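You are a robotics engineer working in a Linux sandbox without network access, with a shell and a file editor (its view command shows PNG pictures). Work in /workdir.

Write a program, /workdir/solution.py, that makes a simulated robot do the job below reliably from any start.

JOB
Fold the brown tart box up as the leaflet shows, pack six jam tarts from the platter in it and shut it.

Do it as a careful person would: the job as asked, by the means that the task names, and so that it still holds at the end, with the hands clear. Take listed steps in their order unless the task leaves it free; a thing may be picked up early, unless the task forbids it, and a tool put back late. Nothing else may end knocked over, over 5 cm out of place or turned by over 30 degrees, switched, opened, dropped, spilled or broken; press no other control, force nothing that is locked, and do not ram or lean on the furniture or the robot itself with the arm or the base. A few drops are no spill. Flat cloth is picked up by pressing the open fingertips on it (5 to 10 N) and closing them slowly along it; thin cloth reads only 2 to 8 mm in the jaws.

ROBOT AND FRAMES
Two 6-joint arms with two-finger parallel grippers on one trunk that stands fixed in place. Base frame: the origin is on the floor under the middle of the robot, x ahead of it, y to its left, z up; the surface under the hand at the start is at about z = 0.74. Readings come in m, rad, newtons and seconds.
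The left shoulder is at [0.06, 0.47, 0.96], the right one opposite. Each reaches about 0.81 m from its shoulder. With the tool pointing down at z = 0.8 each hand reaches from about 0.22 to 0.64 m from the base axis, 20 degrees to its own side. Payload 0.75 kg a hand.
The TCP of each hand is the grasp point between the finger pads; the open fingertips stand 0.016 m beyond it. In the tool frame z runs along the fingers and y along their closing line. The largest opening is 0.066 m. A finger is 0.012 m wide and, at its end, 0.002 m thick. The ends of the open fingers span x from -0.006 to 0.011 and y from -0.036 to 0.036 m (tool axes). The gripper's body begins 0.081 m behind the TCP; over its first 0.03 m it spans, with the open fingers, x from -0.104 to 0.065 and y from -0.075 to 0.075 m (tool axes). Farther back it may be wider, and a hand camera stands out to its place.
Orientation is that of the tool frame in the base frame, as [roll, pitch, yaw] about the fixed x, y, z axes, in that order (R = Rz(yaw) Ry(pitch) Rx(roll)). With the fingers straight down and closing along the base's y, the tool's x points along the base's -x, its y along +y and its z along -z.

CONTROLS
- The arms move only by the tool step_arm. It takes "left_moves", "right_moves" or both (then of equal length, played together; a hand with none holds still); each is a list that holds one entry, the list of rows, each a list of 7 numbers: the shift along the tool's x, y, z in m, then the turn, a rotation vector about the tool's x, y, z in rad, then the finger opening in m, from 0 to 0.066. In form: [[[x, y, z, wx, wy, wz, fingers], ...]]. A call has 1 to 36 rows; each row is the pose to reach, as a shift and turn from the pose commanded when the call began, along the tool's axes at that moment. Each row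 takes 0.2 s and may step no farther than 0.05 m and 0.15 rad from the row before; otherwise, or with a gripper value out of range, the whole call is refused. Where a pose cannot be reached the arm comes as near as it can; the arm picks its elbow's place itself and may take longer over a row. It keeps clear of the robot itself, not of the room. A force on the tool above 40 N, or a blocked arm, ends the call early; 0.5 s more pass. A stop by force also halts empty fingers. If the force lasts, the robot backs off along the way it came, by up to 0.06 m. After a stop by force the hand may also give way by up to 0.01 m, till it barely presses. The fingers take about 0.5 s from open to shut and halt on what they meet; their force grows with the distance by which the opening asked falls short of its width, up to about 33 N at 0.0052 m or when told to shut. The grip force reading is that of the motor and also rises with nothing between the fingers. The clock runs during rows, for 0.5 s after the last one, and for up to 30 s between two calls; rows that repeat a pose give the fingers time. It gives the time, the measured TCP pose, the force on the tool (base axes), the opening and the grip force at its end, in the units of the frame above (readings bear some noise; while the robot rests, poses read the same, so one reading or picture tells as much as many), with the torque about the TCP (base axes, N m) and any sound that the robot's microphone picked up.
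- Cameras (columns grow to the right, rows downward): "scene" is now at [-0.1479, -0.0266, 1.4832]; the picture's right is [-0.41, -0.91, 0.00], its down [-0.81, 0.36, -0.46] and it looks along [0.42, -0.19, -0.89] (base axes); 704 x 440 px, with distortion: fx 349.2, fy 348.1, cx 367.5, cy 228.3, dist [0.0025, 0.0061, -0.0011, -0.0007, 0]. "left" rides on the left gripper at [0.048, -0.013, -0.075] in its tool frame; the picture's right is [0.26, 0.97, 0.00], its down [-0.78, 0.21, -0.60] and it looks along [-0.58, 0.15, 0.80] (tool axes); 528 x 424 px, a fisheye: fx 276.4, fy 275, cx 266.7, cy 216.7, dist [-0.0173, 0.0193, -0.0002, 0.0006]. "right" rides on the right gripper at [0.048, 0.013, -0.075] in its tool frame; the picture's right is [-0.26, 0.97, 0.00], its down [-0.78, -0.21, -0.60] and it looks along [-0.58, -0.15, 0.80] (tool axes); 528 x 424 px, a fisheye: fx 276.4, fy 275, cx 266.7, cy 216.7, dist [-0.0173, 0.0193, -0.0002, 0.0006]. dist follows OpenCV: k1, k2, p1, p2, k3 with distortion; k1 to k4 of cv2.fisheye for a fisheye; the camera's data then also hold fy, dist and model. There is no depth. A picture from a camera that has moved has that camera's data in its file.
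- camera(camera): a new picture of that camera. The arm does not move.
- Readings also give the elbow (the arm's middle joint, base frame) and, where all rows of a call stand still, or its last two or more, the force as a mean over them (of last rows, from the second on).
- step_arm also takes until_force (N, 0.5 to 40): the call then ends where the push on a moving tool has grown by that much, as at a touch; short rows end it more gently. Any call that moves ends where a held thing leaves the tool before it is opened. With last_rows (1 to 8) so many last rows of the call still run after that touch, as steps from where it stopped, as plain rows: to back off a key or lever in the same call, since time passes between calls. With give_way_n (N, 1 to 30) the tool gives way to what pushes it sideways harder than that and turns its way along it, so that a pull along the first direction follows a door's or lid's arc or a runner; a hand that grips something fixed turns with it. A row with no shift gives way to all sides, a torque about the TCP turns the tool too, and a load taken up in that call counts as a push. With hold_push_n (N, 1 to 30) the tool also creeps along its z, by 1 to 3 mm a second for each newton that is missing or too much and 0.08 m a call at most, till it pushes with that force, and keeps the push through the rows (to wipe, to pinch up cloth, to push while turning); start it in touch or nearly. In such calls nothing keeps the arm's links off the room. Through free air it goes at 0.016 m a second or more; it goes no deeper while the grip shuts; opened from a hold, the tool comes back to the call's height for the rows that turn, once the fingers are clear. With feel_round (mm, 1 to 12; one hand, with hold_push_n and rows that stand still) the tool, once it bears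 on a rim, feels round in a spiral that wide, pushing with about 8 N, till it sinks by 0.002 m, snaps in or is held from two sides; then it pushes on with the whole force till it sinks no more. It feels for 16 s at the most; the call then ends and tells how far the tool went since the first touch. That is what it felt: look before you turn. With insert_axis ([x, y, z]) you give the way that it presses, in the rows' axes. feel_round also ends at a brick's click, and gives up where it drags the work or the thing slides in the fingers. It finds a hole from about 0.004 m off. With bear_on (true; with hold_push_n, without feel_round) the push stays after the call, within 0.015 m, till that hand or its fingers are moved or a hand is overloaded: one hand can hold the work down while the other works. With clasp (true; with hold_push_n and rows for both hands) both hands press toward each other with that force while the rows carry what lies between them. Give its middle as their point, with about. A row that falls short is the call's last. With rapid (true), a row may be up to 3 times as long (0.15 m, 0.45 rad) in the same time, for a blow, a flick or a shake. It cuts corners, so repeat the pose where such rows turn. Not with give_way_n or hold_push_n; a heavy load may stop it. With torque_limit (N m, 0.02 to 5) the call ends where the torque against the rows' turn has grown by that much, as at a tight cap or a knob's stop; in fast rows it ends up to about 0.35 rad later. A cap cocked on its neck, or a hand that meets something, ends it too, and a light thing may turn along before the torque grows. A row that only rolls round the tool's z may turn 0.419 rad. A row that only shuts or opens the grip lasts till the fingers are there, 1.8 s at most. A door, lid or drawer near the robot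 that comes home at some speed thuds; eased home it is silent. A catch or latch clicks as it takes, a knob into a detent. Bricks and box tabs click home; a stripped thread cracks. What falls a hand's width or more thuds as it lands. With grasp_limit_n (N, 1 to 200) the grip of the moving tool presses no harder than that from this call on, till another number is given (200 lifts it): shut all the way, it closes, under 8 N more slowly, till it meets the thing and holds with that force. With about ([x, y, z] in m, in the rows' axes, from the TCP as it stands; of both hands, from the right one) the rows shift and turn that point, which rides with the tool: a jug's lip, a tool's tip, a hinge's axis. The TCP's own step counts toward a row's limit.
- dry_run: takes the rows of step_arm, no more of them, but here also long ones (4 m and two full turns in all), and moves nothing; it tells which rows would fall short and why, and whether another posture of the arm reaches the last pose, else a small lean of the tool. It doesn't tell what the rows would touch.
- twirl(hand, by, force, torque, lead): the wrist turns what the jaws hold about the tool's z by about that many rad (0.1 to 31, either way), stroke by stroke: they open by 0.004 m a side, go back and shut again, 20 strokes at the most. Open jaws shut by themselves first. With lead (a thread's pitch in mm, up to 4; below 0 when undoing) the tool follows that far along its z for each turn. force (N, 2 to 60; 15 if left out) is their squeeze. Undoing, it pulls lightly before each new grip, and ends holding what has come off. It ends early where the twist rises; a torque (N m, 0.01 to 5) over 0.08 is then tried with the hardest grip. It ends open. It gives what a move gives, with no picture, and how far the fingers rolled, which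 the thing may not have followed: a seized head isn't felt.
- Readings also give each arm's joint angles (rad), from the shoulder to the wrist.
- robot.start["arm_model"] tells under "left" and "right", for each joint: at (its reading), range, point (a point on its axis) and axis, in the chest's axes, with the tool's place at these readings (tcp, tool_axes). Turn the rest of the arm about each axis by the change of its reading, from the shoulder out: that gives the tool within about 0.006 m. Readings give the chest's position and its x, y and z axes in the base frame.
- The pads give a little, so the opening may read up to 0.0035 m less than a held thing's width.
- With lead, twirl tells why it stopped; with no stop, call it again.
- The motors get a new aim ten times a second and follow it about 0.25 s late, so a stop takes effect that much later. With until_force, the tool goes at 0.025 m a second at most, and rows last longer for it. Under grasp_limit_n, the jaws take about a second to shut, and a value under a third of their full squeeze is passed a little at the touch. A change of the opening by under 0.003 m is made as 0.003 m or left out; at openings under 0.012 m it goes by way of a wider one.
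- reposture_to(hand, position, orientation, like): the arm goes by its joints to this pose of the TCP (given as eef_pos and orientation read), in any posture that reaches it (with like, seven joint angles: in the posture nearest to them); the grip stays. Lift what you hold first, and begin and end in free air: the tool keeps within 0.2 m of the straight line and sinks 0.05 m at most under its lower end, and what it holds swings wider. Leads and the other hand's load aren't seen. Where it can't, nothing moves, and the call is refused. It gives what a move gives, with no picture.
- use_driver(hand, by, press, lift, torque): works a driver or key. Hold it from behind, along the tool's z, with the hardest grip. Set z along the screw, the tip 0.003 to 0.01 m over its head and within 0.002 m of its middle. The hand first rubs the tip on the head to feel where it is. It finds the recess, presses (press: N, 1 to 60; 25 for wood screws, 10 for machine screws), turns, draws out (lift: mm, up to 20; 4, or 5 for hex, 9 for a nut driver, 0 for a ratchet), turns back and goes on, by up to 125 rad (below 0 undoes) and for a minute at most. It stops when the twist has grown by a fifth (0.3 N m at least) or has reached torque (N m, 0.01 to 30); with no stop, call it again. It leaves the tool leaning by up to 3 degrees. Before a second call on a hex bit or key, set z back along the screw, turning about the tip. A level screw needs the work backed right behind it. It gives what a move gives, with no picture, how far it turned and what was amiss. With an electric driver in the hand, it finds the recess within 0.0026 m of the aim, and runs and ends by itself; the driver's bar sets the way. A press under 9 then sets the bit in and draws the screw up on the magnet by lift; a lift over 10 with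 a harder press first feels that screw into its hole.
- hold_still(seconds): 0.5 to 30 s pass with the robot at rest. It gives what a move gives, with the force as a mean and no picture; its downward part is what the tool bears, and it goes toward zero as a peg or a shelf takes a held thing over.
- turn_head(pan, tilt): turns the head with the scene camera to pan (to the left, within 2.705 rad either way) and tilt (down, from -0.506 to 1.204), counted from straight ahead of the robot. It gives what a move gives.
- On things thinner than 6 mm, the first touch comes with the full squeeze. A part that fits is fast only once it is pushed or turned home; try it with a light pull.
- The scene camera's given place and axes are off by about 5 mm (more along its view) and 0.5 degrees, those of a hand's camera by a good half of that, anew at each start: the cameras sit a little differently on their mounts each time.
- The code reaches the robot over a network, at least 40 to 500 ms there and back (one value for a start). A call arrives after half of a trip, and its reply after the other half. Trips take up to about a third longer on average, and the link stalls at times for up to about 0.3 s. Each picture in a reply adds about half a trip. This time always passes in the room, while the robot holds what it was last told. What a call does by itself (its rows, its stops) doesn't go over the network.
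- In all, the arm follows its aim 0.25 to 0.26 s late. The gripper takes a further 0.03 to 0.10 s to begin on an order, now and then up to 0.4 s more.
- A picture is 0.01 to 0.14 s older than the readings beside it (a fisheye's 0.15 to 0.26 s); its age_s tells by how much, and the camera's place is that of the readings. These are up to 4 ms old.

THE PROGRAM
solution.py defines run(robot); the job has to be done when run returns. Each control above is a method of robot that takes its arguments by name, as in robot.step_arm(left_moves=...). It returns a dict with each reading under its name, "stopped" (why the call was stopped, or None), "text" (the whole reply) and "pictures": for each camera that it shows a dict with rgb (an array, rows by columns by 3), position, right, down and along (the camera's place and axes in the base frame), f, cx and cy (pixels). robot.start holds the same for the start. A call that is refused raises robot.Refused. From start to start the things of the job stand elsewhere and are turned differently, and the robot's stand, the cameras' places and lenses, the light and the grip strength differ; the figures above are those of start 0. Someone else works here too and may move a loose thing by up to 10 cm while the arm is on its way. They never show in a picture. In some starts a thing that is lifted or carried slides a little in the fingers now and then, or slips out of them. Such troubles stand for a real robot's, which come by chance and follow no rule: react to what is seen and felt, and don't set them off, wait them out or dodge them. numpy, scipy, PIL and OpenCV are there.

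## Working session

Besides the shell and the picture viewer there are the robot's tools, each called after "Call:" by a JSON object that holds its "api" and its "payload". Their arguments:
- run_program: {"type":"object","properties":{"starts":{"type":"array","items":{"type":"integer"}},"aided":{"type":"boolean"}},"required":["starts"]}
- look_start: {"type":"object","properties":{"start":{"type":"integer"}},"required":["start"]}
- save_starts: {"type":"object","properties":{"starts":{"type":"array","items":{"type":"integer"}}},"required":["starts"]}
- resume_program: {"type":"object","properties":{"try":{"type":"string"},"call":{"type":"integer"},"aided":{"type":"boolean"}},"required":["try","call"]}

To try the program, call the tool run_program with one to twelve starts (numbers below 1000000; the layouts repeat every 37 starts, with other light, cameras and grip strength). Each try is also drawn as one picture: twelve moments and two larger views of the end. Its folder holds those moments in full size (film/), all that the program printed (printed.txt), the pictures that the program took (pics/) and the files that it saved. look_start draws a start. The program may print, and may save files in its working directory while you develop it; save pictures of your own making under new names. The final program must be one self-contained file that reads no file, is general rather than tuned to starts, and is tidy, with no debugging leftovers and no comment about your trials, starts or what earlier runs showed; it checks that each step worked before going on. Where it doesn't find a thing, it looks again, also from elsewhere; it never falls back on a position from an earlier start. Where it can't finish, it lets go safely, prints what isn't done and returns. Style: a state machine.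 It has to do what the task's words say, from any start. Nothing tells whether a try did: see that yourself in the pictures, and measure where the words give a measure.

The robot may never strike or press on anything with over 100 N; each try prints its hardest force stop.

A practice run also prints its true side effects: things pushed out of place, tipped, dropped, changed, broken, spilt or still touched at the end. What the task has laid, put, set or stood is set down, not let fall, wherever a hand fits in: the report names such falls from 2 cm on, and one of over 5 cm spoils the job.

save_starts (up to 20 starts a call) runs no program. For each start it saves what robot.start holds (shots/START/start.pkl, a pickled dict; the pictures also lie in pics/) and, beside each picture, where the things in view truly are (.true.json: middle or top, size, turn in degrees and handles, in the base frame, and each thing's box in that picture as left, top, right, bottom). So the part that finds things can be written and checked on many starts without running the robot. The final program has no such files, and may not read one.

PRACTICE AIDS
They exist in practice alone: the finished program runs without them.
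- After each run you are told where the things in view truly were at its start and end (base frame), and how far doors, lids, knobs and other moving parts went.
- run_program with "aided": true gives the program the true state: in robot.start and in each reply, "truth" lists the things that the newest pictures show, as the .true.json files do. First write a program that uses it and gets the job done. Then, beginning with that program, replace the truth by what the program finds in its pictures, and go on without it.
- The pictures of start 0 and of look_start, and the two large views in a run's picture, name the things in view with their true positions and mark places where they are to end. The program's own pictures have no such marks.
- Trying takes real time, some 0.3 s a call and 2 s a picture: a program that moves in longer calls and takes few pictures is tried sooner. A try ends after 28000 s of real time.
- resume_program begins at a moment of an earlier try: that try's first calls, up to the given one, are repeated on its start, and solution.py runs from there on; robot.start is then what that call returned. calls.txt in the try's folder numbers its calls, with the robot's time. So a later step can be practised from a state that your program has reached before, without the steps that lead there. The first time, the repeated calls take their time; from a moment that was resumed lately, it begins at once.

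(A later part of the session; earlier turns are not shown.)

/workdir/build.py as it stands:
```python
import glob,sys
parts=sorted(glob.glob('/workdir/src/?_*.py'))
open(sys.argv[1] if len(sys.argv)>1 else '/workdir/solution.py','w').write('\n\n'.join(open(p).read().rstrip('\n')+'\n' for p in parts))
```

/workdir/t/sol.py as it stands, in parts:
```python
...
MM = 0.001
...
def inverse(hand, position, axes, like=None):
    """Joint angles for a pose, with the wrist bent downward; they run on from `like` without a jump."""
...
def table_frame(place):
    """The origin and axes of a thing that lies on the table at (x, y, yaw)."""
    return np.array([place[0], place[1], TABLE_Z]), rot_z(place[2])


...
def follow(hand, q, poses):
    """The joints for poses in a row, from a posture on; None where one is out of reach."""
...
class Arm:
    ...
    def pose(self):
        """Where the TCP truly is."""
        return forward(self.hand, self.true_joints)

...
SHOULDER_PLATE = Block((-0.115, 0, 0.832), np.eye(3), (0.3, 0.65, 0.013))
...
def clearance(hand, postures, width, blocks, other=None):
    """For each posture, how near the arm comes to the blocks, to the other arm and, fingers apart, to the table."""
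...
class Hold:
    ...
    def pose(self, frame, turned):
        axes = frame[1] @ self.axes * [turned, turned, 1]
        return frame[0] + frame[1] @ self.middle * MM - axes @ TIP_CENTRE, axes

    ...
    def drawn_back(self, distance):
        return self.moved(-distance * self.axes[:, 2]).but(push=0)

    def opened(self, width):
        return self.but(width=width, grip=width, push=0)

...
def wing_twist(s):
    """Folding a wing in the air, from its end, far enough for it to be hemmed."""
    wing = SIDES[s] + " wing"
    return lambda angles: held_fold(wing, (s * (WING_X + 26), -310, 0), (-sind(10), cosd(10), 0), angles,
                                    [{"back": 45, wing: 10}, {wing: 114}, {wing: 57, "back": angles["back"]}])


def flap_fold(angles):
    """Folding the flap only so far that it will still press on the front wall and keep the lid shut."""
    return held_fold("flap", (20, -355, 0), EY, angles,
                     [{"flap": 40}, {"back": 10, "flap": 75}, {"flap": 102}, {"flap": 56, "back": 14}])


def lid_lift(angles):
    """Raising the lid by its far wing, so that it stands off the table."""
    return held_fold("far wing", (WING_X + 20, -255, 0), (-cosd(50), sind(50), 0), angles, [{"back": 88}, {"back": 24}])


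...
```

```bash
cd /workdir/t; cat > wt.py <<'E'
from common import *
fr=table_frame((.392,-.157,0))
def show(name,H):
    H=[H[0].opened(28).drawn_back(50),H[0].opened(28)]+H[1:]+[H[-1].opened(28).drawn_back(55)]
    for w in (1,-1):
        P=[h.pose(fr,w) for h in H];path=follow('right',inverse('right',*P[0]),P)
        if path is None: print(name,w,'none');continue
        c=clearance('right',path,[h.width*MM for h in H],[SHOULDER_PLATE])*1000
        print(name,w,'j5 %.2f m %.2f'%(np.array(path)[:,4].min(),min(map(joint_margin,path))),*c.round().astype(int))
for back in (14,17,20,25):
    for s in (1,-1): show('twist %d %d'%(back,s),wing_twist(s)({'back':back,'lid':-2}))
    show('flap %d'%back,flap_fold({'back':back,'lid':-2,'flap':-12}))
for fw in (0,55,92): show('lift %d'%fw,lid_lift({'back':8,'far wing':fw}))
E
python wt.py; grep -h -A3 "> break_back_crease" ../runs/151*/log.txt | head -0; for s in 2 6 8 33 5 15 16 18 20 21 22; do echo $s $(grep -m1 -A8 "== close_front" ../runs/151_start$s/log.txt | grep -m1 -o "bac[0-9/]*") $(grep -A14 "== fold_lid" ../runs/151_start$s/log.txt | grep -o "bac[0-9/]* lid[-0-9/]*" | uniq | head -8); done
```

```text
twist 14 1 1 none
twist 14 1 -1 j5 1.16 m 0.00 0 -10 15 40 65 89 112 135 157 157 160 163 166 170 174 179 183 181 179 179 178 179 180 181 179 179 178 179 179 168 157 145 134 124 113 100 87 75 62 50 37 25 14 3 3 22
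twist 14 -1 1 j5 1.29 m 0.34 0 -10 13 36 46 56 72 78 88 88 85 83 83 85 87 87 86 84 84 84 86 89 93 94 83 74 66 60 60 60 63 69 74 63 53 46 35 23 12 1 -10 -20 -29 -38 -38 -34
twist 14 -1 -1 none
flap 14 1 j5 0.76 m 0.10 -24 -24 -12 0 12 25 38 52 65 78 91 91 98 106 112 119 124 130 135 135 139 138 131 122 112 112 123 132 142 146 147 144 138 132 125 125 176
flap 14 -1 none
twist 17 1 1 j5 1.16 m 0.05 19 6 29 51 74 96 117 137 157 157 160 163 166 170 175 179 185 190 191 193 194 195 197 198 196 195 193 192 192 185 178 171 163 156 149 139 129 119 108 98 87 77 67 56 56 78
twist 17 1 -1 j5 1.16 m 0.07 19 6 29 51 74 96 117 137 157 157 160 163 166 170 174 179 183 181 179 179 178 179 180 181 179 179 178 179 179 169 159 149 139 129 120 109 97 85 74 63 52 41 31 21 21 42
twist 17 -1 1 j5 1.29 m 0.42 19 6 27 45 49 60 74 79 88 88 85 83 83 85 87 87 86 84 84 84 86 89 93 94 83 74 66 60 60 60 63 69 75 67 57 49 43 33 23 13 4 -5 -14 -21 -21 -15
twist 17 -1 -1 none
flap 17 1 j5 0.76 m 0.18 -3 -6 6 18 31 44 57 71 84 97 110 110 114 119 123 126 129 132 135 135 139 138 131 122 112 112 123 132 142 146 147 144 138 132 125 125 176
flap 17 -1 none
twist 20 1 1 j5 1.16 m 0.12 37 22 46 69 92 115 136 157 157 160 163 166 170 175 179 185 190 191 193 194 195 197 198 196 195 193 192 192 185 179 172 165 158 151 141 132 122 112 102 92 82 72 72 96
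twist 20 1 -1 j5 1.16 m 0.14 37 22 46 69 92 115 136 157 157 160 163 166 170 174 179 183 181 179 179 178 179 180 181 179 179 178 179 179 169 160 150 141 132 123 111 100 89 79 68 58 48 39 39 63
twist 20 -1 1 j5 1.29 m 0.49 37 22 43 48 58 73 78 88 88 85 83 83 85 87 87 86 84 84 84 86 89 93 94 83 74 66 60 60 61 64 71 77 67 58 50 45 37 27 19 10 2 -5 -5 4
twist 20 -1 -1 none
flap 20 1 j5 0.76 m 0.26 17 12 24 36 49 63 76 89 103 115 128 128 130 131 132 133 134 135 135 135 135 139 138 131 122 112 112 123 132 142 146 147 144 138 132 125 125 176
flap 20 -1 none
twist 25 1 1 j5 1.16 m 0.22 67 48 71 94 116 137 157 157 160 163 166 170 175 179 185 190 191 193 194 195 197 198 196 195 193 192 192 187 181 175 170 164 157 149 140 132 123 114 106 97 97 126
twist 25 1 -1 j5 1.16 m 0.25 67 48 71 94 116 137 157 157 160 163 166 170 174 179 183 181 179 179 178 179 180 181 179 179 178 179 179 170 162 154 146 139 130 121 111 102 93 85 76 69 69 97
twist 25 -1 1 j5 1.29 m 0.53 57 46 49 60 74 79 88 88 85 83 83 85 87 87 86 84 84 84 86 89 93 94 83 74 66 60 60 61 66 73 79 70 61 54 49 47 42 35 28 23 23 36
twist 25 -1 -1 none
flap 25 1 j5 0.76 m 0.37 51 42 54 67 80 93 107 120 133 146 158 158 156 154 152 149 147 144 141 138 135 135 139 138 131 122 112 112 123 132 142 146 147 144 138 132 125 125 176
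flap 25 -1 none
lift 0 1 none
lift 0 -1 none
lift 55 1 none
lift 55 -1 none
lift 92 1 j5 0.96 m 0.39 104 67 92 116 138 160 179 197 209 207 203 199 193 184 174 161 161 174 185 193 199 204 207 209 195 176 156 134 134 183
lift 92 -1 j5 0.96 m 0.40 82 45 76 106 135 163 189 206 209 207 204 200 194 186 177 164 164 177 187 195 201 205 208 209 203 185 158 129 129 179
2 bac25/25 bac20/21 lid-3 bac20 lid-3/-3 bac22 lid-3/-3
6 bac24/24 bac27 lid-3 bac28 lid-4 bac28 lid-4/-4
8 bac24/24 bac24 lid-4/-4 bac24 lid-5/-4
33 bac26
5 bac25/25 bac28 lid-3/-1 bac28 lid-3/-4 bac29 lid-4/-4
15 bac25/25 bac27 lid-3/-1 bac28 lid-5/-4 bac28 lid-4/-4 bac29 lid-5/-4 bac14 lid-5/-1 bac22 lid-3/-1 bac23 lid-3/-1 bac22/21 lid-3/-1
16 bac24/25 bac25 lid-3/-1 bac26 lid-4/-3
18 bac24/25 bac28 lid-3/-2 bac29 lid-5/-4
20 bac25/25 bac28 lid-5/-4 bac27 lid-5/-4 bac12 lid-3/-1
21 bac23/24 bac29 lid-6/-4 bac11 lid-3/-1
22 bac25/24 bac23 lid-4/-3 bac12 lid-3/-2
```

```bash
cd /workdir; ls; wc -l src/*.py; cat src/g_room.py
```

```text
build.py
dev
lg.sh
mk.py
pics
runs
shots
solution.py
src
start0
t
   122 src/a_geometry.py
   131 src/b_box.py
   110 src/c_pictures.py
    86 src/d_things.py
   340 src/e_estimate.py
   222 src/f_motion.py
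   114 src/g_room.py
   246 src/h_holds.py
   180 src/i_scene.py
   248 src/j_placing.py
   280 src/k_tray.py
   191 src/l_front.py
   195 src/m_lid.py
   179 src/n_tarts.py
   301 src/o_machine.py
  2945 total
# ---------------------------------------------------------------- keeping clear

def lattice(low, high, spacing=25):
    """Points (m) over the faces of a block that is given in mm."""
    ticks = [np.linspace(a, b, int(abs(b - a) / spacing) + 2) for a, b in zip(low, high)]
    points = np.array(list(itertools.product(*ticks)))
    return points[((points == low) | (points == high)).any(1)] * MM


HAND_BODY = np.vstack([lattice((-21, -76, -99), (28, 76, -76)), lattice((-40, -28, -135), (10, 28, -99), 40),
                       lattice((-115, -22, -135), (-62, 22, -95)), lattice((42, -23, -92), (63, 23, -71), 50),
                       lattice((-25, -30, -215), (25, 30, -160), 60)])
FINGER = np.array([(x0 + (x1 - x0) * t, y0 + (y1 - y0) * t, 16.2 - 68.2 * t) for t in (0, 0.15, 0.3, 0.5, 0.75, 1)
                   for x0, x1 in ((-1, -29), (9.3, 26)) for y0, y1 in ((0, 4), (3, 26))]) * MM
TIP_CENTRE = np.array([4.15, 0, 16.2]) * MM
LINK_RADIUS = 0.035


def hand_points(position, axes, width):
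    finger = FINGER + [0, width / 2, 0]
    return position + np.vstack([finger, finger * [1, -1, 1], HAND_BODY]) @ axes.T


def arm_points(hand, q, width):
    """Points over the hand and along the links, and how thick the arm is at each."""
    position, axes, joints, _ = chain(hand, q)
    links = np.vstack([np.linspace(joints[1], joints[2], 5)[2:], np.linspace(joints[2], joints[3], 8)])
    points = np.vstack([hand_points(position, axes, width), links])
    return points, LINK_RADIUS * (np.arange(len(points)) >= len(points) - len(links))


class Block:
    """An obstacle."""

    def __init__(self, centre, axes, half):
        self.centre, self.axes, self.half = np.asarray(centre, float), axes, np.asarray(half, float)

    def distance(self, points):
        beyond = abs((points - self.centre) @ self.axes) - self.half
        return np.linalg.norm(np.maximum(beyond, 0), axis=-1) + np.minimum(beyond.max(-1), 0)


class Tart:
    """A tart that stands at a spot, as an obstacle."""

    def __init__(self, spot):
        self.spot = spot

    def distance(self, points):
        offset = points - self.spot - TART_HEIGHT / 2 * EZ
        beyond = np.stack([np.hypot(offset[..., 0], offset[..., 1]) - TART_RADIUS,
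                           abs(offset[..., 2]) - TART_HEIGHT / 2], -1)
        return np.linalg.norm(np.maximum(beyond, 0), axis=-1) + np.minimum(beyond.max(-1), 0)


TABLE = Block((0, 0, TABLE_Z - 0.5), np.eye(3), (2, 2, 0.5))
SHOULDER_PLATE = Block((-0.115, 0, 0.832), np.eye(3), (0.3, 0.65, 0.013))


def box_blocks(poses):
    blocks = []
    for name, (r, t) in poses.items():
        low, high = PANELS[name].outline.min(0), PANELS[name].outline.max(0)
        blocks.append(Block(t + r @ [*(low + high) / 2, 0], r, [*(high - low) / 2, HALF_CARD]))
    return blocks


def box_points(poses):
    """Points along the edges of the box's panels."""
    return np.vstack([EDGE_POINT[EDGE_PANEL == i][::3] @ poses[name][0].T + poses[name][1]
                      for i, name in enumerate(NAMES)])


def clearance(hand, postures, width, blocks, other=None):
    """For each posture, how near the arm comes to the blocks, to the other arm and, fingers apart, to the table."""
    arms = [arm_points(hand, q, w) for q, w in zip(postures, np.broadcast_to(width, len(postures)))]
    points, thick = np.array([a[0] for a in arms]), arms[0][1]
    gaps = np.min([block.distance(points) for block in blocks], axis=0)
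    body = slice(2 * len(FINGER), None)
    gaps[:, body] = np.minimum(gaps[:, body], points[:, body, 2] - TABLE_Z)
    if other is not None:
        apart, nearest = cKDTree(other[0]).query(points)
        gaps = np.minimum(gaps, apart - other[1][nearest] - 0.012)
    return (gaps - thick).min(1)


def find_route(hand, start, goal, width, blocks, other):
    """A free way between two postures: direct, or drawn back or raised at the ends, or by way of a rest pose."""
    def lead_outs(q):
        position, axes = forward(hand, q)
        ways = [[]]
        for shift in (-0.05 * axes[:, 2], 0.07 * EZ, 0.07 * EZ - 0.05 * axes[:, 2], 0.16 * EZ,
                      0.14 * EZ - 0.08 * unit((position - shoulder(hand)) * [1, 1, 0])):
            way = follow(hand, q, line((position, axes), (position + shift, axes), 0.04))
            if way is not None and abs(np.diff([q] + way, axis=0)).max() < 0.5:
                ways.append(way)
        return ways

    ends = clearance(hand, [start, goal], width, blocks, other)
    high = [inverse(hand, np.array([x, SIDE[hand] * y, 1.06]), DOWN) for x, y in ((0.33, 0.4), (0.3, 0.2))]
    routes = []
    for out, back, via in itertools.product(lead_outs(start), lead_outs(goal), [None] + high):
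        a, b = ([start] + out)[-1], ([goal] + back)[-1]
        stops = [a, b] if via is None else [a, np.r_[via[:3], (a[3] + b[3]) / 2, via[4], (a[5] + b[5]) / 2], b]
        length = len(out) + len(back) + 9 * abs(np.diff(stops, axis=0)).max(1).sum()
        routes.append((length, out, stops, ([goal] + back)[-2::-1] if back else []))
    routes.sort(key=lambda route: route[0])
    for berth, (_, out, stops, back) in itertools.product((0.03, 0.015), routes):
        route = out + [q for a, b in zip(stops, stops[1:]) for q in swing(hand, a, b)] + back
        growth = np.arange(len(route)) * berth / 7.5
        needed = np.minimum(berth, np.minimum(ends[0] + growth, ends[1] + growth[::-1]) - 0.002)
        if (clearance(hand, route, width, blocks, other) > needed).all():
            return route
    raise Trouble(f"the {hand} hand finds no free way")
```

```bash
cd /workdir; cat src/n_tarts.py
```

```text
# ---------------------------------------------------------------- the tarts
# Spots are where a tart's foot stands, in the base frame.

BOX_SPOTS = [(x, y) for y in (-64, -7, 54) for x in (37, -37)]
BOX_FLOOR = np.array(list(itertools.product(range(-46, 47, 3), range(-66, 55, 3))))
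GENTLE = 3          # the squeeze for a tart
CARRY_HEIGHT = 54


def box_spot(scene, x, y):
    origin, axes = scene.frame
    return origin + axes @ (x, y, 3) * MM


def packed(scene, spot):
    """Whether a tart stands in the box, clear of where the wings and the flap come down."""
    x, y, _ = scene.in_box_frame(spot)
    return abs(x) < 60 and -73 < y < 63


def free_spots(scene):
    """The places in the box that are still to be filled, shifted away from tarts that stand a little off theirs."""
    spots = np.array([box_spot(scene, x, y) for x, y in BOX_FLOOR])
    room = np.min([np.linalg.norm((spots - tart)[:, :2], axis=1) for tart in scene.tarts], axis=0) / MM
    free = []
    for place in BOX_SPOTS:
        shift = np.linalg.norm(BOX_FLOOR - place, axis=1)
        score = np.where((shift < 16) & (room > 47), np.minimum(room, 56) - 0.3 * shift, 0)
        free += [spots[score.argmax()]] * int(score.max() > 0)
    return free or [spots[room.argmax()]] * int(room.max() > 47)


def find_all_tarts(scene):
    """With the hands out of the way, looks for tarts on the platter, in the box and on the bench."""
    scene.park(*HANDS)
    scene.look()
    found = []
    for gaze in GAZES:
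        if gaze is not GAZES[0]:
            scene.rig.turn_head(gaze)
        picture = scene.rig.picture("scene")
        scene.see_things(picture)
        for spot in find_tarts(picture, (0.15, -0.7), (0.8, 0.6), TABLE_Z + PLATTER_HEIGHT):
            height = 3 * MM if scene.holds(spot) else PLATTER_HEIGHT * (scene.platter.distance(spot) < 0.002)
            spot = picture.eye + (spot + TART_HEIGHT * EZ - picture.eye) * (
                (TABLE_Z + height + TART_HEIGHT - picture.eye[2]) / (spot[2] + TART_HEIGHT - picture.eye[2]))
            if scene.leaflet is None or scene.leaflet.distance(spot) > 0.01:
                if all(np.linalg.norm((spot - other)[:2]) > 0.035 for other in found):
                    found.append(spot - TART_HEIGHT * EZ)
        if len(found) >= 6:
            break
    if gaze is not GAZES[0]:
        scene.rig.turn_head(GAZES[0])
    scene.tarts = found[:6]


def tart_hold(spot, bearing, lean, width, grip=None, lift=0):
    """The fingers about a tart, leaning toward a bearing."""
    out = rot_z(bearing) @ EX
    along = -(cosd(lean) * EZ + sind(lean) * out)
    return Hold((spot - BASE[0]) / MM + (12.5 + lift) * EZ + 7.5 * along, along, cross(EZ, out), width, grip=grip)


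class Move:
    """How one hand carries a tart from one spot to another."""

    def __init__(self, hand, start, end, bearings, lean):
        self.hand, self.start, self.end, self.bearings, self.lean = hand, start, end, bearings, lean

    def at_start(self, width, grip=None, lift=0):
        return tart_hold(self.start, self.bearings[0], self.lean, width, grip, lift)

    def at_end(self, width, grip=None, lift=0):
        return tart_hold(self.end, self.bearings[1], self.lean, width, grip, lift)

    def aloft(self):
        return [at(50, 0, CARRY_HEIGHT - (spot[2] - TABLE_Z) / MM)
                for at, spot in ((self.at_start, self.start), (self.at_end, self.end))]

    def reach(self):
        return Reach(self.hand, [self.at_start(66, lift=70), self.at_start(66), *self.aloft(), self.at_end(58, lift=1),
                                 self.at_end(58, lift=70)])

    def blocks(self, scene):
        others = [Tart(spot) for spot in scene.tarts if np.linalg.norm(spot - self.start) > 0.03]
        walls = box_blocks(scene.estimate.poses())[1:]
        return [SHOULDER_PLATE] + [scene.leaflet] * bool(scene.leaflet) + walls + others


def plan_move(scene, hand, start, end, steepest):
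    """The most upright way for a hand to carry a tart between two spots; None if there is none."""
    square = scene.estimate.place[2] + SIDE[hand] * np.pi / 2
    toward = [np.arctan2(*(shoulder(hand) - spot)[1::-1]) for spot in (start, end)]
    for lean in [lean for lean in (0, 10, 17, 24, 31, 37) if lean <= steepest]:
        options = []
        for bearings in itertools.product(*((square, (square + way) / 2, way) for way in toward)):
            move = Move(hand, start, end, bearings, lean)
            best = move.reach().posture(BASE, move.blocks(scene), spare=0.003, gap=0.001)
            options += [(best[0], move)] if best else []
        if options:
            return max(options, key=lambda option: option[0])[1]
    return None


def next_move(scene):
    """Fills the spots that the left hand can't reach first, handing tarts on by way of spots that both reach."""
    def vacant(spot):
        return all(np.linalg.norm((spot - tart)[:2]) > 0.07 for tart in scene.tarts)

    def from_left(spot):
        return np.linalg.norm(spot - shoulder("left"))

    free = sorted(free_spots(scene), key=from_left, reverse=True)
    if not free:
        raise Trouble("there is no room for another tart in the box")
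    loose = sorted((spot for spot in scene.tarts if not packed(scene, spot)), key=from_left, reverse=True)
    waiting = [spot for spot in scene.tarts if packed(scene, spot) and from_left(spot) < from_left(free[0]) - 0.02]
    on_platter = [scene.platter.centre + scene.platter.axes @ (x, y, PLATTER_HEIGHT)
                  for x in (-0.05, 0, 0.05) for y in np.linspace(-0.1, 0.1, 5)]
    relays = free[:0:-1][:2] + sorted(filter(vacant, on_platter),
                                      key=lambda spot: np.linalg.norm(spot - shoulder("right")))[:2]
    for steepest in (24, 31, 37):
        for hand, starts in (("left", loose), ("right", loose + waiting)):
            for start in starts:
                move = plan_move(scene, hand, start, free[0], steepest)
                if move:
                    return move
        for relay in relays:
            if plan_move(scene, "right", relay, free[0], steepest):
                for start in loose:
                    move = plan_move(scene, "left", start, relay, steepest)
                    if move:
                        return move
    raise Trouble("no hand can bring a tart to its place")


def spot_tart(scene, hand, spot):
    """Where the hand's camera shows the tart that should stand at a spot."""
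    found = find_tarts(scene.rig.picture(hand), spot[:2] - 0.07, spot[:2] + 0.07, spot[2])
    found = [tart for tart in found if np.linalg.norm(tart - spot) < 0.028]
    if not found:
        raise Trouble("a tart isn't where it should be")
    return found[0]


def move_tart(scene, move):
    hand, other = move.hand, scene.rig.arms[OTHER[move.hand]]
    if not move.reach().posture(BASE, [SHOULDER_PLATE], scene.other_arm(hand), gap=0.04):
        scene.park(other.hand)
    work = Work(scene, move.reach(), BASE, move.blocks(scene))
    work.approach(move.at_start(66, lift=70), look=False)
    scene.tarts = [spot for spot in scene.tarts if spot is not move.start]
    move.start = spot_tart(scene, hand, move.start)
    work.arrive(move.at_start(66, lift=28))
    move.start = spot_tart(scene, hand, move.start)
    work.do([move.at_start(66, lift=28), move.at_start(66)])
    work.do([move.at_start(50, 0)] * 6, GENTLE)
    if not 36 < work.width < 52:
        raise Trouble("a tart slipped from the fingers")
    work.carry(move.aloft() + [move.at_end(50, 0, 25)], GENTLE, step=0.03)
    miss = (work.fingertip() - work.last.middle) * (1, 1, 0)
    miss *= next((share for share in (1, 0.5) if work.reaches(move.at_end(50).moved(-1.3 * share * miss))), 0)
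    work.carry([move.at_end(50, 0, lift).moved(-miss) for lift in (20, 8, 0.5)], GENTLE)
    if work.width < 30:
        raise Trouble("a tart slipped from the fingers")
    work.do([move.at_end(58, lift=0.5).moved(-miss)] * 3 + [move.at_end(58, lift=70)], rest=2)
    scene.tarts.append(spot_tart(scene, hand, move.end))


def pack_reaches():
    corner = Hold((-37, 53, 8), (0, -sind(24), -cosd(24)), EX, 58)
    return [Reach("left", [corner.moved(70 * EZ), corner]), brace_reach(CLEAR_OF_FLAP)] + shut_reaches()


def lid_stands_open(scene):
    """Whether the scene camera sees tarts in the box."""
    middle = scene.frame[0][:2]
    spots = find_tarts(scene.rig.picture("scene"), middle - 0.12, middle + 0.12, TABLE_Z + 3 * MM)
    return sum(map(scene.holds, spots)) > 1
```

```bash
cd /workdir; cat src/j_placing.py; cat src/o_machine.py
```

```text
# ---------------------------------------------------------------- putting the box where the hands reach it

def apart(a, b):
    """How far two places of the box are from each other, a turn counted at the distance of its corners."""
    return np.linalg.norm((np.asarray(a) - b) * [1, 1, 0.2], axis=-1)


def gap_to(thing, frame, angles):
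    return thing.distance(box_points(panel_poses(frame, angles))).min() if thing else np.inf


def room_for_box(scene):
    """A function that tells how far the box would be from the things at a place; below 0 if off the bench."""
    flat, things = box_points(panel_poses(BASE, scene.angles)) - BASE[0], scene.things

    def room(place, nearest=0.0):
        outline = table_frame(place)[0] + flat @ rot_z(place[2]).T
        on_bench = (outline.min(0)[:2] > scene.bench_from).all() and outline[:, 0].min() > nearest
        return min(thing.distance(outline).min() for thing in things) if on_bench else -1

    return room


def suits(scene, reaches, spare=0.0):
    """Whether some work can be done where the box stands."""
    return all(reach.posture(scene.frame, scene.obstacles, spare=spare) for reach in reaches)


def standing_sides(scene):
    return [s for s in SIDES if scene.angles[SIDES[s] + " side"] > 55]


class Stage:
    """Pieces of work that share a place of the box, and the place where the arms do them best, if there is one."""

    def __init__(self, reaches, place=None, leeway=1.0, lid_rises=False):
        self.reaches, self.leeway = reaches, leeway
        self.nearest = (SHOULDER_PLATE.centre + SHOULDER_PLATE.half)[0] * lid_rises
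        self.place = place and np.array([place[0], place[1], place[2] * DEG])

    def choose(self, scene, reaches, thorough=False):
        """The nearest place to the best one that the box can be brought to and that suits some work."""
        start, room, obstacles, reaches = scene.estimate.place, room_for_box(scene), scene.obstacles, list(reaches)
        best = start.copy() if self.place is None else self.place.copy()
        on_the_way = min(room(start), 0.008) - 0.002
        for spare, grid in ((0.012, 0.015), (0.004, 0.015), (0.002, 0.006))[:2 + thorough]:
            turns = np.arange(-0.72, 0.72, 6 * grid) if standing_sides(scene) else [start[2] - best[2]]
            shifts = np.arange(-0.15, 0.151, grid), np.arange(-0.15, 0.151, 0.015)
            places = best + list(itertools.product(*shifts, turns))
            places = places[np.argsort(apart(places, best))]
            for place in places[apart(places, best) < apart(places[0], best) + 0.15]:
                if room(place, self.nearest) < 0.003 + 1.25 * spare:
                    continue
                failed = next((r for r in reaches if not r.posture(table_frame(place), obstacles, spare=spare)), None)
                if failed:
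                    reaches.sort(key=lambda reach: reach is not failed)
                elif all(room(start + (place - start) * t) > on_the_way for t in (0.2, 0.4, 0.6, 0.8)):
                    return place
        return None

    def take_up(self, scene, whole):
        """Brings the box to the best place for the whole stage, pushing things a little aside if it has to."""
        target = self.choose(scene, whole)
        best = scene.frame if self.place is None else table_frame(self.place)
        for name in PUSHES:
            if target is None and name not in scene.pushed and gap_to(getattr(scene, name), best, scene.angles) < 0.06:
                push_aside(scene, name)
                target = self.choose(scene, whole)
        scene.stage, scene.cramped = self, target is None
        if target is not None and (apart(scene.estimate.place, target) > self.leeway or not suits(scene, whole, 0.004)):
            move_box(scene, target)

    def make_room(self, scene, *needed):
        """Sees to it that the box stands where the next piece of work can be done, and if it can be the rest."""
        whole, needed = self.reaches + list(needed), needed or self.reaches
        if scene.stage is not self:
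            self.take_up(scene, whole)
        for attempt in range(3):
            gap = min(gap_to(thing, scene.frame, scene.angles) for thing in scene.things)
            if suits(scene, needed) and (attempt or gap > 0.009):
                return
            target = None if scene.cramped else self.choose(scene, whole)
            scene.cramped = target is None
            target = self.choose(scene, needed, thorough=True) if scene.cramped else target
            if target is None or apart(target, scene.estimate.place) < 0.005 and suits(scene, needed):
                break
            move_box(scene, target)
        if not suits(scene, needed):
            raise Trouble("there is no room to work on the box")


def sliding(hold, start, target):
    """The holds that take the box from one place to another."""
    shift = np.r_[target[:2] - start[:2], 0] @ rot_z(start[2]) / MM
    turn = wrap(target[2] - start[2]) / DEG
    count = int(max(np.linalg.norm(shift) / 15, abs(turn) / 3.5)) + 2
    return [hold.swung(np.zeros(3), EZ, turn * t).moved(shift * t) for t in np.linspace(0, 1, count)]


def sliding_reach(scene, holds, start, target):
    """The reach of the first of some holds by which the right hand can slide the box, or None."""
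    reaches = [Reach("right", [first.drawn_back(60), first, last, last.drawn_back(60)])
               for first, *_, last in (sliding(hold, start, target) for hold in holds)]
    return next((reach for spare in (0.01, 0.002) for reach in reaches
                 if reach.posture(table_frame(start), scene.obstacles, spare=spare)), None)


def wall_holds(scene):
    return [side_hold(s, min(scene.angles[SIDES[s] + " side"] + bent, 92), y, lean, 20).opened(26 + bent)
            for bent in (0, 10, 20) for s in standing_sides(scene)
            for y, lean in ((-10, 0), (-30, -18), (10, 18), (-35, -35), (45, 0))]


FLOOR_HOLDS = [Hold((0, y, 3.5), -EZ, closing, 60) for y in (0, -50) for closing in (EX, EY)]


def slide_box(scene, target, by_wall):
    """Slides the box with the right hand: by a side wall, or under the fingertips, which can't turn it."""
    start = scene.estimate.place
    target = target if by_wall else np.r_[target[:2], start[2]]
    reach = sliding_reach(scene, wall_holds(scene) if by_wall else FLOOR_HOLDS, start, target)
    if reach is None:
        raise Trouble("the box can't be reached to move it")
    work, hold = Work(scene, reach), reach.holds[1]
    work.approach(reach.holds[0])
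    start, cargo = scene.estimate.place, [scene.in_box_frame(spot) * MM for spot in scene.tarts if scene.holds(spot)]
    scene.tarts = [spot for spot in scene.tarts if not scene.holds(spot)]
    if by_wall:
        way = sliding(hold.but(width=3, grip=0), start, target)
        work.arrive(hold)
        work.take_card(way[0])
        scene.estimate.put_box(target, 6 * MM)
        work.carry(way)
        work.let_go(hold.width, 60)
    else:
        way = sliding(hold, start, np.r_[target[:2], start[2]])
        push = 7 * unit(way[-1].middle - way[0].middle) - 23 * EZ
        work.arrive(hold.drawn_back(5))
        scene.estimate.put_box(target, 10 * MM)
        work.do([hold.but(push=12 * -EZ)] + [hold.but(push=push) for hold in way[:1] + way + way[-1:]], rest=0)
        work.lift_off(100)
    scene.look("right")
    scene.tarts += [scene.frame[0] + scene.frame[1] @ spot for spot in cargo]


def move_box(scene, target):
    """Brings the box to a place; where a side wall can't be held all the way, it is turned nearer to the robot."""
    scene.park("left")
    start, walls, room = scene.estimate.place, wall_holds(scene), room_for_box(scene)
    if sliding_reach(scene, walls, start, target):
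        return slide_box(scene, target, by_wall=True)
    if walls and abs(wrap(target[2] - start[2])) > 3 * DEG:
        for shift in itertools.product(-np.arange(0, 0.13, 0.02), (0, 0.02, -0.02), [0]):
            spot, turned = start + shift, np.r_[(start + shift)[:2], target[2]]
            if min(room(spot), room(turned)) > min(room(start), 0.008) - 0.002 \
                    and sliding_reach(scene, walls, spot, turned):
                if np.any(shift):
                    slide_box(scene, spot, by_wall=False)
                slide_box(scene, turned, by_wall=True)
                break
    if apart(np.r_[target[:2], scene.estimate.place[2]], scene.estimate.place) > 0.003:
        slide_box(scene, target, by_wall=False)


def platter_pushes(platter):
    """The way to push the platter, and holds for shut fingers on its edge, in line with its middle."""
    edge = platter.centre - BASE[0] - min(platter.half[:2] / (abs(platter.axes[1, :2]) + 1e-6)) * EY
    away = unit((platter.centre - shoulder("right")) * (1, 1, 0))
    return EY, [Hold(edge / MM + (0, -4, 5), sind(lean) * away - cosd(lean) * EZ, EY, 0) for lean in (10, 20, 30)]


def leaflet_pushes(leaflet):
    """The way to push the leaflet, and holds for shut fingers low on its face."""
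    face, back = leaflet.centre - BASE[0] + leaflet.axes @ (-0.049, 0, -0.07), unit(leaflet.axes[:, 0] * (1, 1, 0))
    return back, [Hold(face / MM, sind(lean) * back - cosd(lean) * EZ, cross(EZ, back), 0) for lean in (48, 40, 32)]


PUSHES = {"leaflet": leaflet_pushes, "platter": platter_pushes}
ASIDE = 40      # how far a thing is pushed to make room, which leaves it about in its place


def push_aside(scene, name):
    """Pushes the platter or the leaflet half of the way, sees how far it has gone, and pushes it the rest."""
    def stroke(depth):
        return [touch.moved(shift * way + rise * EZ) for shift, rise in ((-22, 70), (-22, 0), (depth, 0),
                                                                          (depth - 12, 0), (depth - 22, 70))]

    scene.park(*HANDS)
    scene.see_things(scene.rig.picture("scene"))
    start, (way, touches) = getattr(scene, name).centre, PUSHES[name](getattr(scene, name))
    blocks = [block for block in box_blocks(scene.estimate.poses()) if block.centre[2] > TABLE_Z + 4 * MM]
    blocks += [SHOULDER_PLATE] + [scene.leaflet] * bool(name == "platter" and scene.leaflet)
    scene.pushed.add(name)
    for touch in touches:
        reach = Reach("right", stroke(ASIDE + 10))
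        if reach.posture(BASE, blocks, spare=0.003):
            break
    else:
        return
    depth = gone = 0
    for total in (ASIDE / 2, ASIDE):
        depth += total - gone
        above, before, *push, lifted = stroke(depth)
        work = Work(scene, reach, BASE, blocks)
        work.approach(above, look=False)
        work.arrive(before)
        getattr(scene, name).centre = start + total * MM * way
        work.do(push, step=0.006)
        work.do([lifted])
        scene.park("right")
        scene.see_things(scene.rig.picture("scene"))
        gone = np.clip(np.linalg.norm(getattr(scene, name).centre - start) / MM, total - 14, ASIDE)
    scene.look(spread=10 * MM)


# ---------------------------------------------------------------- learning the arms' errors

# Views of the box: the hand camera's place, what it looks at, and its turn.
VIEWS = {"right": (((-100, 80, 200), (0, 60, 0), 35), ((80, 0, 170), (0, 40, 0), -35),
                   ((-50, -250, 200), (0, -200, 0), 75), ((0, -190, 130), (0, -90, 0), 0)),
         "left": (((0, 280, 240), (0, 80, 0), 0), ((-60, 220, 200), (0, 100, 0), 40),
                  ((-70, 270, 170), (0, 100, 0), -30), ((-110, 210, 130), (-20, 110, 0), 90))}


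def view_hold(hand, eye, target, turn):
    """The hold from which a hand's camera has a target just beyond the fingertips."""
    sight = tool_axes(np.array([-0.2, 0.15 * SIDE[hand], 0.9]), EY)
    axes = tool_axes(np.subtract(target, eye), rot_z(turn * DEG) @ EY) @ sight.T
    return Hold(eye + axes @ (-44, 13 * SIDE[hand], 91), axes[:, 2], axes[:, 1], 66)


def calibrate(scene, hand, views):
    """Looks at the box from several postures, which tells how the arm and its camera are off."""
    used = 0
    for view in views:
        reach = Reach(hand, [view_hold(hand, *view)], ways=(1,))
        if not reach.posture(scene.frame, scene.obstacles, gap=0.025):
            continue
        Work(scene, reach).approach(reach.holds[0], look=False)
        pictures = [scene.rig.picture("scene"), scene.rig.picture(hand)]
        scene.estimate.fit_fingers(pictures[1], scene.rig.arms[hand].width)
        fit = Fit(scene.estimate, pictures)
        if fit.agreement()[1] > 0.7:
            used += 1
        else:
            fit.undo()
            scene.look()
    return used
# ---------------------------------------------------------------- the job, as a state machine
# Each state looks at how far the job has got, does one piece of work and names the state that comes next.

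CORNERS = ((-1, -1), (1, -1), (-1, 1), (1, 1))          # a side wall, and the end from which it is raised
ONE_SIDE = {corner: Stage(side_reaches(*corner)) for corner in CORNERS}
OTHER_SIDE = {corner: Stage(side_reaches(*corner) + EAR_REACHES, (0.425, -0.21, -6), 0.06) for corner in CORNERS}
EARS = Stage(EAR_REACHES, (0.425, -0.21, -6), 0.08)
TIPPING = Stage([PIN_CREASE, FRONT_CREASE], (0.425, -0.21, -2), 0.08)
CURL = Stage([curl_reach()], (0.425, -0.275, -3), 0.025)
FRONT = Stage(front_reaches() + [back_crease_reach()], (0.41, -0.19, -10), 0.012, lid_rises=True)
LID = Stage(LID_REACHES, (0.405, -0.155, 0), 0.025, lid_rises=True)
PACK = Stage(pack_reaches(), (0.385, -0.14, -3), 0.035, lid_rises=True)


def survey(scene):
    """Finds the flat blank, the platter and the leaflet."""
    for hand in HANDS:
        scene.rig.reposture(hand, PARK[hand])
    blank = (0, None, None)
    for gaze in GAZES:
        scene.rig.turn_head(gaze)
        picture = scene.rig.picture("scene")
        scene.see_things(picture)
        blank = max(blank, find_blank(picture), key=lambda found: found[0])
        if blank[0] > 0.55 and scene.platter:
            scene.rig.turn_head(GAZES[0])
            scene.estimate.put_box((*blank[1], blank[2]), 12 * MM)
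            scene.look()
            scene.bench_from = np.minimum(scene.bench_from, box_points(scene.estimate.poses()).min(0)[:2] - 0.035)
            return learn_right_arm
    raise Trouble("the blank or the platter can't be found")


def low_sides(scene):
    """The side walls that have yet to be raised; less will do once an ear that is folded in hinders the work."""
    return [s for s in SIDES if scene.angles[SIDES[s] + " side"]
            < (48 if max(scene.angles[ear_name(s, end)] for end in (1, -1)) > 40 else 66)]


def next_corner(scene):
    """The corner at which work on a side wall has been begun, or else the one that is best to reach; its stage."""
    def way(corner):
        place = stages[corner].choose(scene, ONE_SIDE[corner].reaches)
        folded = scene.angles[ear_name(*corner)] > 40
        return 1.0 if place is None else apart(place, scene.estimate.place) + 0.2 * (corner[1] > 0) + 0.5 * folded

    low = low_sides(scene)
    stages = {corner: (OTHER_SIDE if len(low) == 1 else ONE_SIDE)[corner] for corner in CORNERS if corner[0] in low}
    corner = next((corner for corner in stages if stages[corner] is scene.stage), None) or min(stages, key=way)
    return corner, stages[corner]


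def learn_right_arm(scene):
    """Looks at the blank with the right hand's camera: from wherever it reaches, then from close by."""
    way = scene.in_box_frame(shoulder("right")) * (1, 1, 0)
    views = [((0, -60, 0) + unit(way) * max(np.linalg.norm(way) - 440, back) + height * EZ, (0, -60, 0), turn)
             for back, height, turn in ((20, 290, 0), (90, 220, 40), (130, 250, -30))]
    used = calibrate(scene, "right", views)
    if used:
        scene.park("right")
        scene.see_things(scene.rig.picture("scene"))
        next_corner(scene)[1].make_room(scene)
    if used + calibrate(scene, "right", VIEWS["right"]) < 4:
        raise Trouble("the right hand's camera doesn't show the blank")
    return raise_sides


def raise_sides(scene):
    if not low_sides(scene):
        return fold_ears
    (s, end), stage = next_corner(scene)
    side, ear = scene.angles[SIDES[s] + " side"], scene.angles[ear_name(s, end)]
    if side < 29:
        kind = "wall" if side >= 9 else "lever" if ear >= 11 else "ear"
        stage.make_room(scene, pinch_reach(s, end, kind))
        pinch_up(scene, s, end, kind)
    else:
        stage.make_room(scene, crease_reach(s, end))
        crease_side(scene, s, end)
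    return raise_sides


def fold_ears(scene):
    if any(scene.angles[SIDES[s] + " side"] < 58 for s in low_sides(scene)):
        return raise_sides
    for s, end in ((-1, -1), (-1, 1), (1, 1), (1, -1)):
        if scene.angles[ear_name(s, end)] < 54:
            EARS.make_room(scene, sweep_reach(s, end))
            sweep_ear(scene, s, end)
            return fold_ears
    return learn_left_arm


def learn_left_arm(scene):
    scene.park("right")
    scene.see_things(scene.rig.picture("scene"))
    EARS.make_room(scene, PIN_FRONT)
    scene.park("right")
    if calibrate(scene, "left", VIEWS["left"]) < 2:
        raise Trouble("the left hand's camera doesn't show the box")
    return square_back_ears


def square_back_ears(scene):
    for s in SIDES:
        ear = scene.angles[ear_name(s, -1)]
        if ear < 84:
            EARS.make_room(scene, squeeze_reach(s), PIN_FRONT)
            hold_box_down(scene, PIN_FRONT.pick(scene)[1])
            squeeze_ear(scene, s, 165 if ear < 76 else 170)
            return square_back_ears
    scene.park("left")
    return break_creases


def break_creases(scene):
    angles = scene.angles
    if min(angles[ear_name(s, 1)] for s in SIDES) < 45:
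        return fold_ears
    if angles["inner"] < 40 and angles["front"] < 13:
        TIPPING.make_room(scene)
        break_front_crease(scene)
    elif angles["inner"] < 40:
        CURL.make_room(scene)
        curl_inner_wall(scene)
    elif angles["back"] < 15:
        FRONT.make_room(scene, back_crease_reach())
        break_back_crease(scene)
    else:
        return close_front
    return break_creases


def close_front(scene):
    FRONT.make_room(scene, *front_reaches())
    scene.clamp = roll_front_wall(scene)
    return latch_front


def latch_front(scene):
    if not latch_front_wall(scene, scene.clamp):
        raise Trouble("the front wall's tabs didn't click home")
    scene.expect({"front": (89, 12), "top": (85, 2), "inner": (94, 2), "far side": (89, 5), "near side": (89, 5)})
    scene.look("right", 4 * MM)
    return check_front


def review_front(scene):
    """Sees how the front wall stands after the hands have had to let go of it."""
    scene.park(*HANDS)
    scene.expect({"front": (66, 14), "top": (45, 20), "inner": (85, 14), "far side": (78, 7), "near side": (78, 7),
                  "far front ear": (75, 8), "near front ear": (75, 8)})
    scene.look()
    return check_front


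def check_front(scene):
    """With the hands off it, the front wall stays upright only if its tabs are in their slots."""
    if scene.angles["front"] < 80:
        return break_creases
    square = dict.fromkeys(("front", "far side", "near side", "far front ear", "near front ear"), (89.2, 0.5))
    scene.expect({**square, "top": (85, 2), "inner": (94, 2)})
    return fold_lid


def fold_lid(scene):
    angles = scene.angles
    raised = angles["back"] + angles["lid"] > 12
    flat = [s for s in SIDES if angles[SIDES[s] + " wing"] < 42]
    slanted = [s for s in SIDES if angles[SIDES[s] + " wing"] < 86]
    if not slanted and angles["flap"] > 40 and raised:
        return pack_tarts
    loose_flap = {"flap": (-12, 8)} if angles["flap"] < 20 else {}
    if flat and raised:
        holds, results = wing_twist(flat[0]), {SIDES[flat[0]] + " wing": (56, 12), "back": (angles["back"], 4),
                                               "lid": (-3, 3), **loose_flap}
    elif angles["flap"] <= 40 and raised:
        holds, results = flap_fold, {"flap": (51, 10), "back": (16, 6), "lid": (-2, 3)}
    elif slanted and not flat and angles["flap"] > 40:
        s = slanted[0]
        LID.make_room(scene, brace_reach(), hem_reach(s))
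        hold_box_down(scene, brace_reach())
        hem_wing(scene, s, (171 if s > 0 else 175) + 4 * (angles[SIDES[s] + " wing"] > 75))
        return fold_lid
    else:
        holds, results = lid_lift, {"back": (21, 7), "lid": (-2, 3), "far wing": (angles["far wing"], 3)}
    reach = held_reach(holds(angles))
    LID.make_room(scene, brace_reach(), reach)
    hold_box_down(scene, brace_reach())
    fold_by_grip(scene, holds, results)
    return fold_lid


def count_tarts(scene):
    find_all_tarts(scene)
    if len(scene.tarts) < 6:
        raise Trouble("not all six tarts can be found")
    return shut_lid if all(packed(scene, spot) for spot in scene.tarts) else place_tart


def pack_tarts(scene):
    scene.let_box_go()
    PACK.make_room(scene, *shut_reaches())
    return count_tarts


def place_tart(scene):
    if all(packed(scene, spot) for spot in scene.tarts):
        return count_tarts
    move_tart(scene, next_move(scene))
    return place_tart


def shut_lid(scene):
    PACK.make_room(scene, *shut_reaches(), brace_reach(CLEAR_OF_FLAP))
    hold_box_down(scene, brace_reach(CLEAR_OF_FLAP))
    left, right = swing_lid_over(scene)
    if not tuck_flap(left):
        raise Trouble("the flap doesn't go in")
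    press_lid_home(left)
    right.do([backstop(15), backstop(15).drawn_back(100)], rest=2)
    return check_lid


def check_lid(scene):
    """With the hands clear, sees whether the lid stays shut; if not, which step has to be done again."""
    scene.park(*HANDS)
    if lid_stands_open(scene):
        if scene.angles["lid"] > 10:
            scene.expect({"back": (49, 8), "lid": (49, 8), "flap": (40, 18)})
        scene.look(spread=10 * MM)
        square = all(scene.angles[SIDES[s] + " wing"] > 86 for s in SIDES)
        return count_tarts if square and scene.angles["flap"] > 35 else fold_lid
    scene.expect({"back": (88, 2), "lid": (87, 6), "flap": (90, 3)})
    scene.look(spread=8 * MM)
    work = Work(scene, lid_press_reach())
    work.approach(work.last)
    if scene.angles["back"] + scene.angles["lid"] > 174:
        scene.park("left")
        return None
    press_lid_again(work)
    return check_lid


# For each state: what isn't done if it fails, how often it may run, and the state to go on with after trouble.
STATES_OF_JOB = {
    survey: ("the things are not found", 2, survey),
    learn_right_arm: ("the box is not folded", 3, learn_right_arm),
    raise_sides: ("the side walls are not up", 26, raise_sides),
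    fold_ears: ("the ears are not folded in", 14, fold_ears),
    learn_left_arm: ("the box is only partly folded", 5, learn_left_arm),
    square_back_ears: ("the back ears are not square", 10, square_back_ears),
    break_creases: ("the front wall is not up", 14, break_creases),
    close_front: ("the front wall is not latched", 4, break_creases),
    latch_front: ("the front wall is not latched", 4, review_front),
    review_front: ("the front wall may not be latched", 5, review_front),
    check_front: ("the front wall may not be latched", 5, review_front),
    fold_lid: ("the lid's wings and flap are not folded", 18, fold_lid),
    pack_tarts: ("the tarts are not packed", 3, pack_tarts),
    count_tarts: ("the tarts are not all packed", 12, count_tarts),
    place_tart: ("the tarts are not all packed", 34, count_tarts),
    shut_lid: ("the lid is not shut", 4, check_lid),
    check_lid: ("the lid may not be quite shut", 7, check_lid),
}


class Job:
    def __init__(self, robot):
        self.scene, self.state = Scene(robot), survey
        self.runs = dict.fromkeys(STATES_OF_JOB, 0)

    def step(self):
        """Runs the present state; after trouble the hands let go and the box is looked at afresh."""
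        undone, most, fallback = STATES_OF_JOB[self.state]
        self.runs[self.state] += 1
        if self.runs[self.state] > most:
            print(f"Giving up: {undone}, and nothing after that is done.")
            self.state = None
            return self.attempt(self.scene.withdraw, lambda: self.scene.park(*HANDS))
        try:
            self.state = self.state(self.scene)
        except (Trouble, self.scene.rig.robot.Refused) as trouble:
            print(f"Trying again, as {trouble}.")
            self.state = fallback
            self.attempt(self.scene.withdraw)
            if fallback is not survey:
                self.scene.estimate.doubt_folds()
                self.attempt(lambda: self.scene.look(spread=10 * MM))

    def attempt(self, *actions):
        for action in actions:
            try:
                action()
            except (Trouble, self.scene.rig.robot.Refused) as trouble:
                print(f"Going on, though {trouble}.")


def run(robot):
    job = Job(robot)
    while job.state:
        job.step()
```

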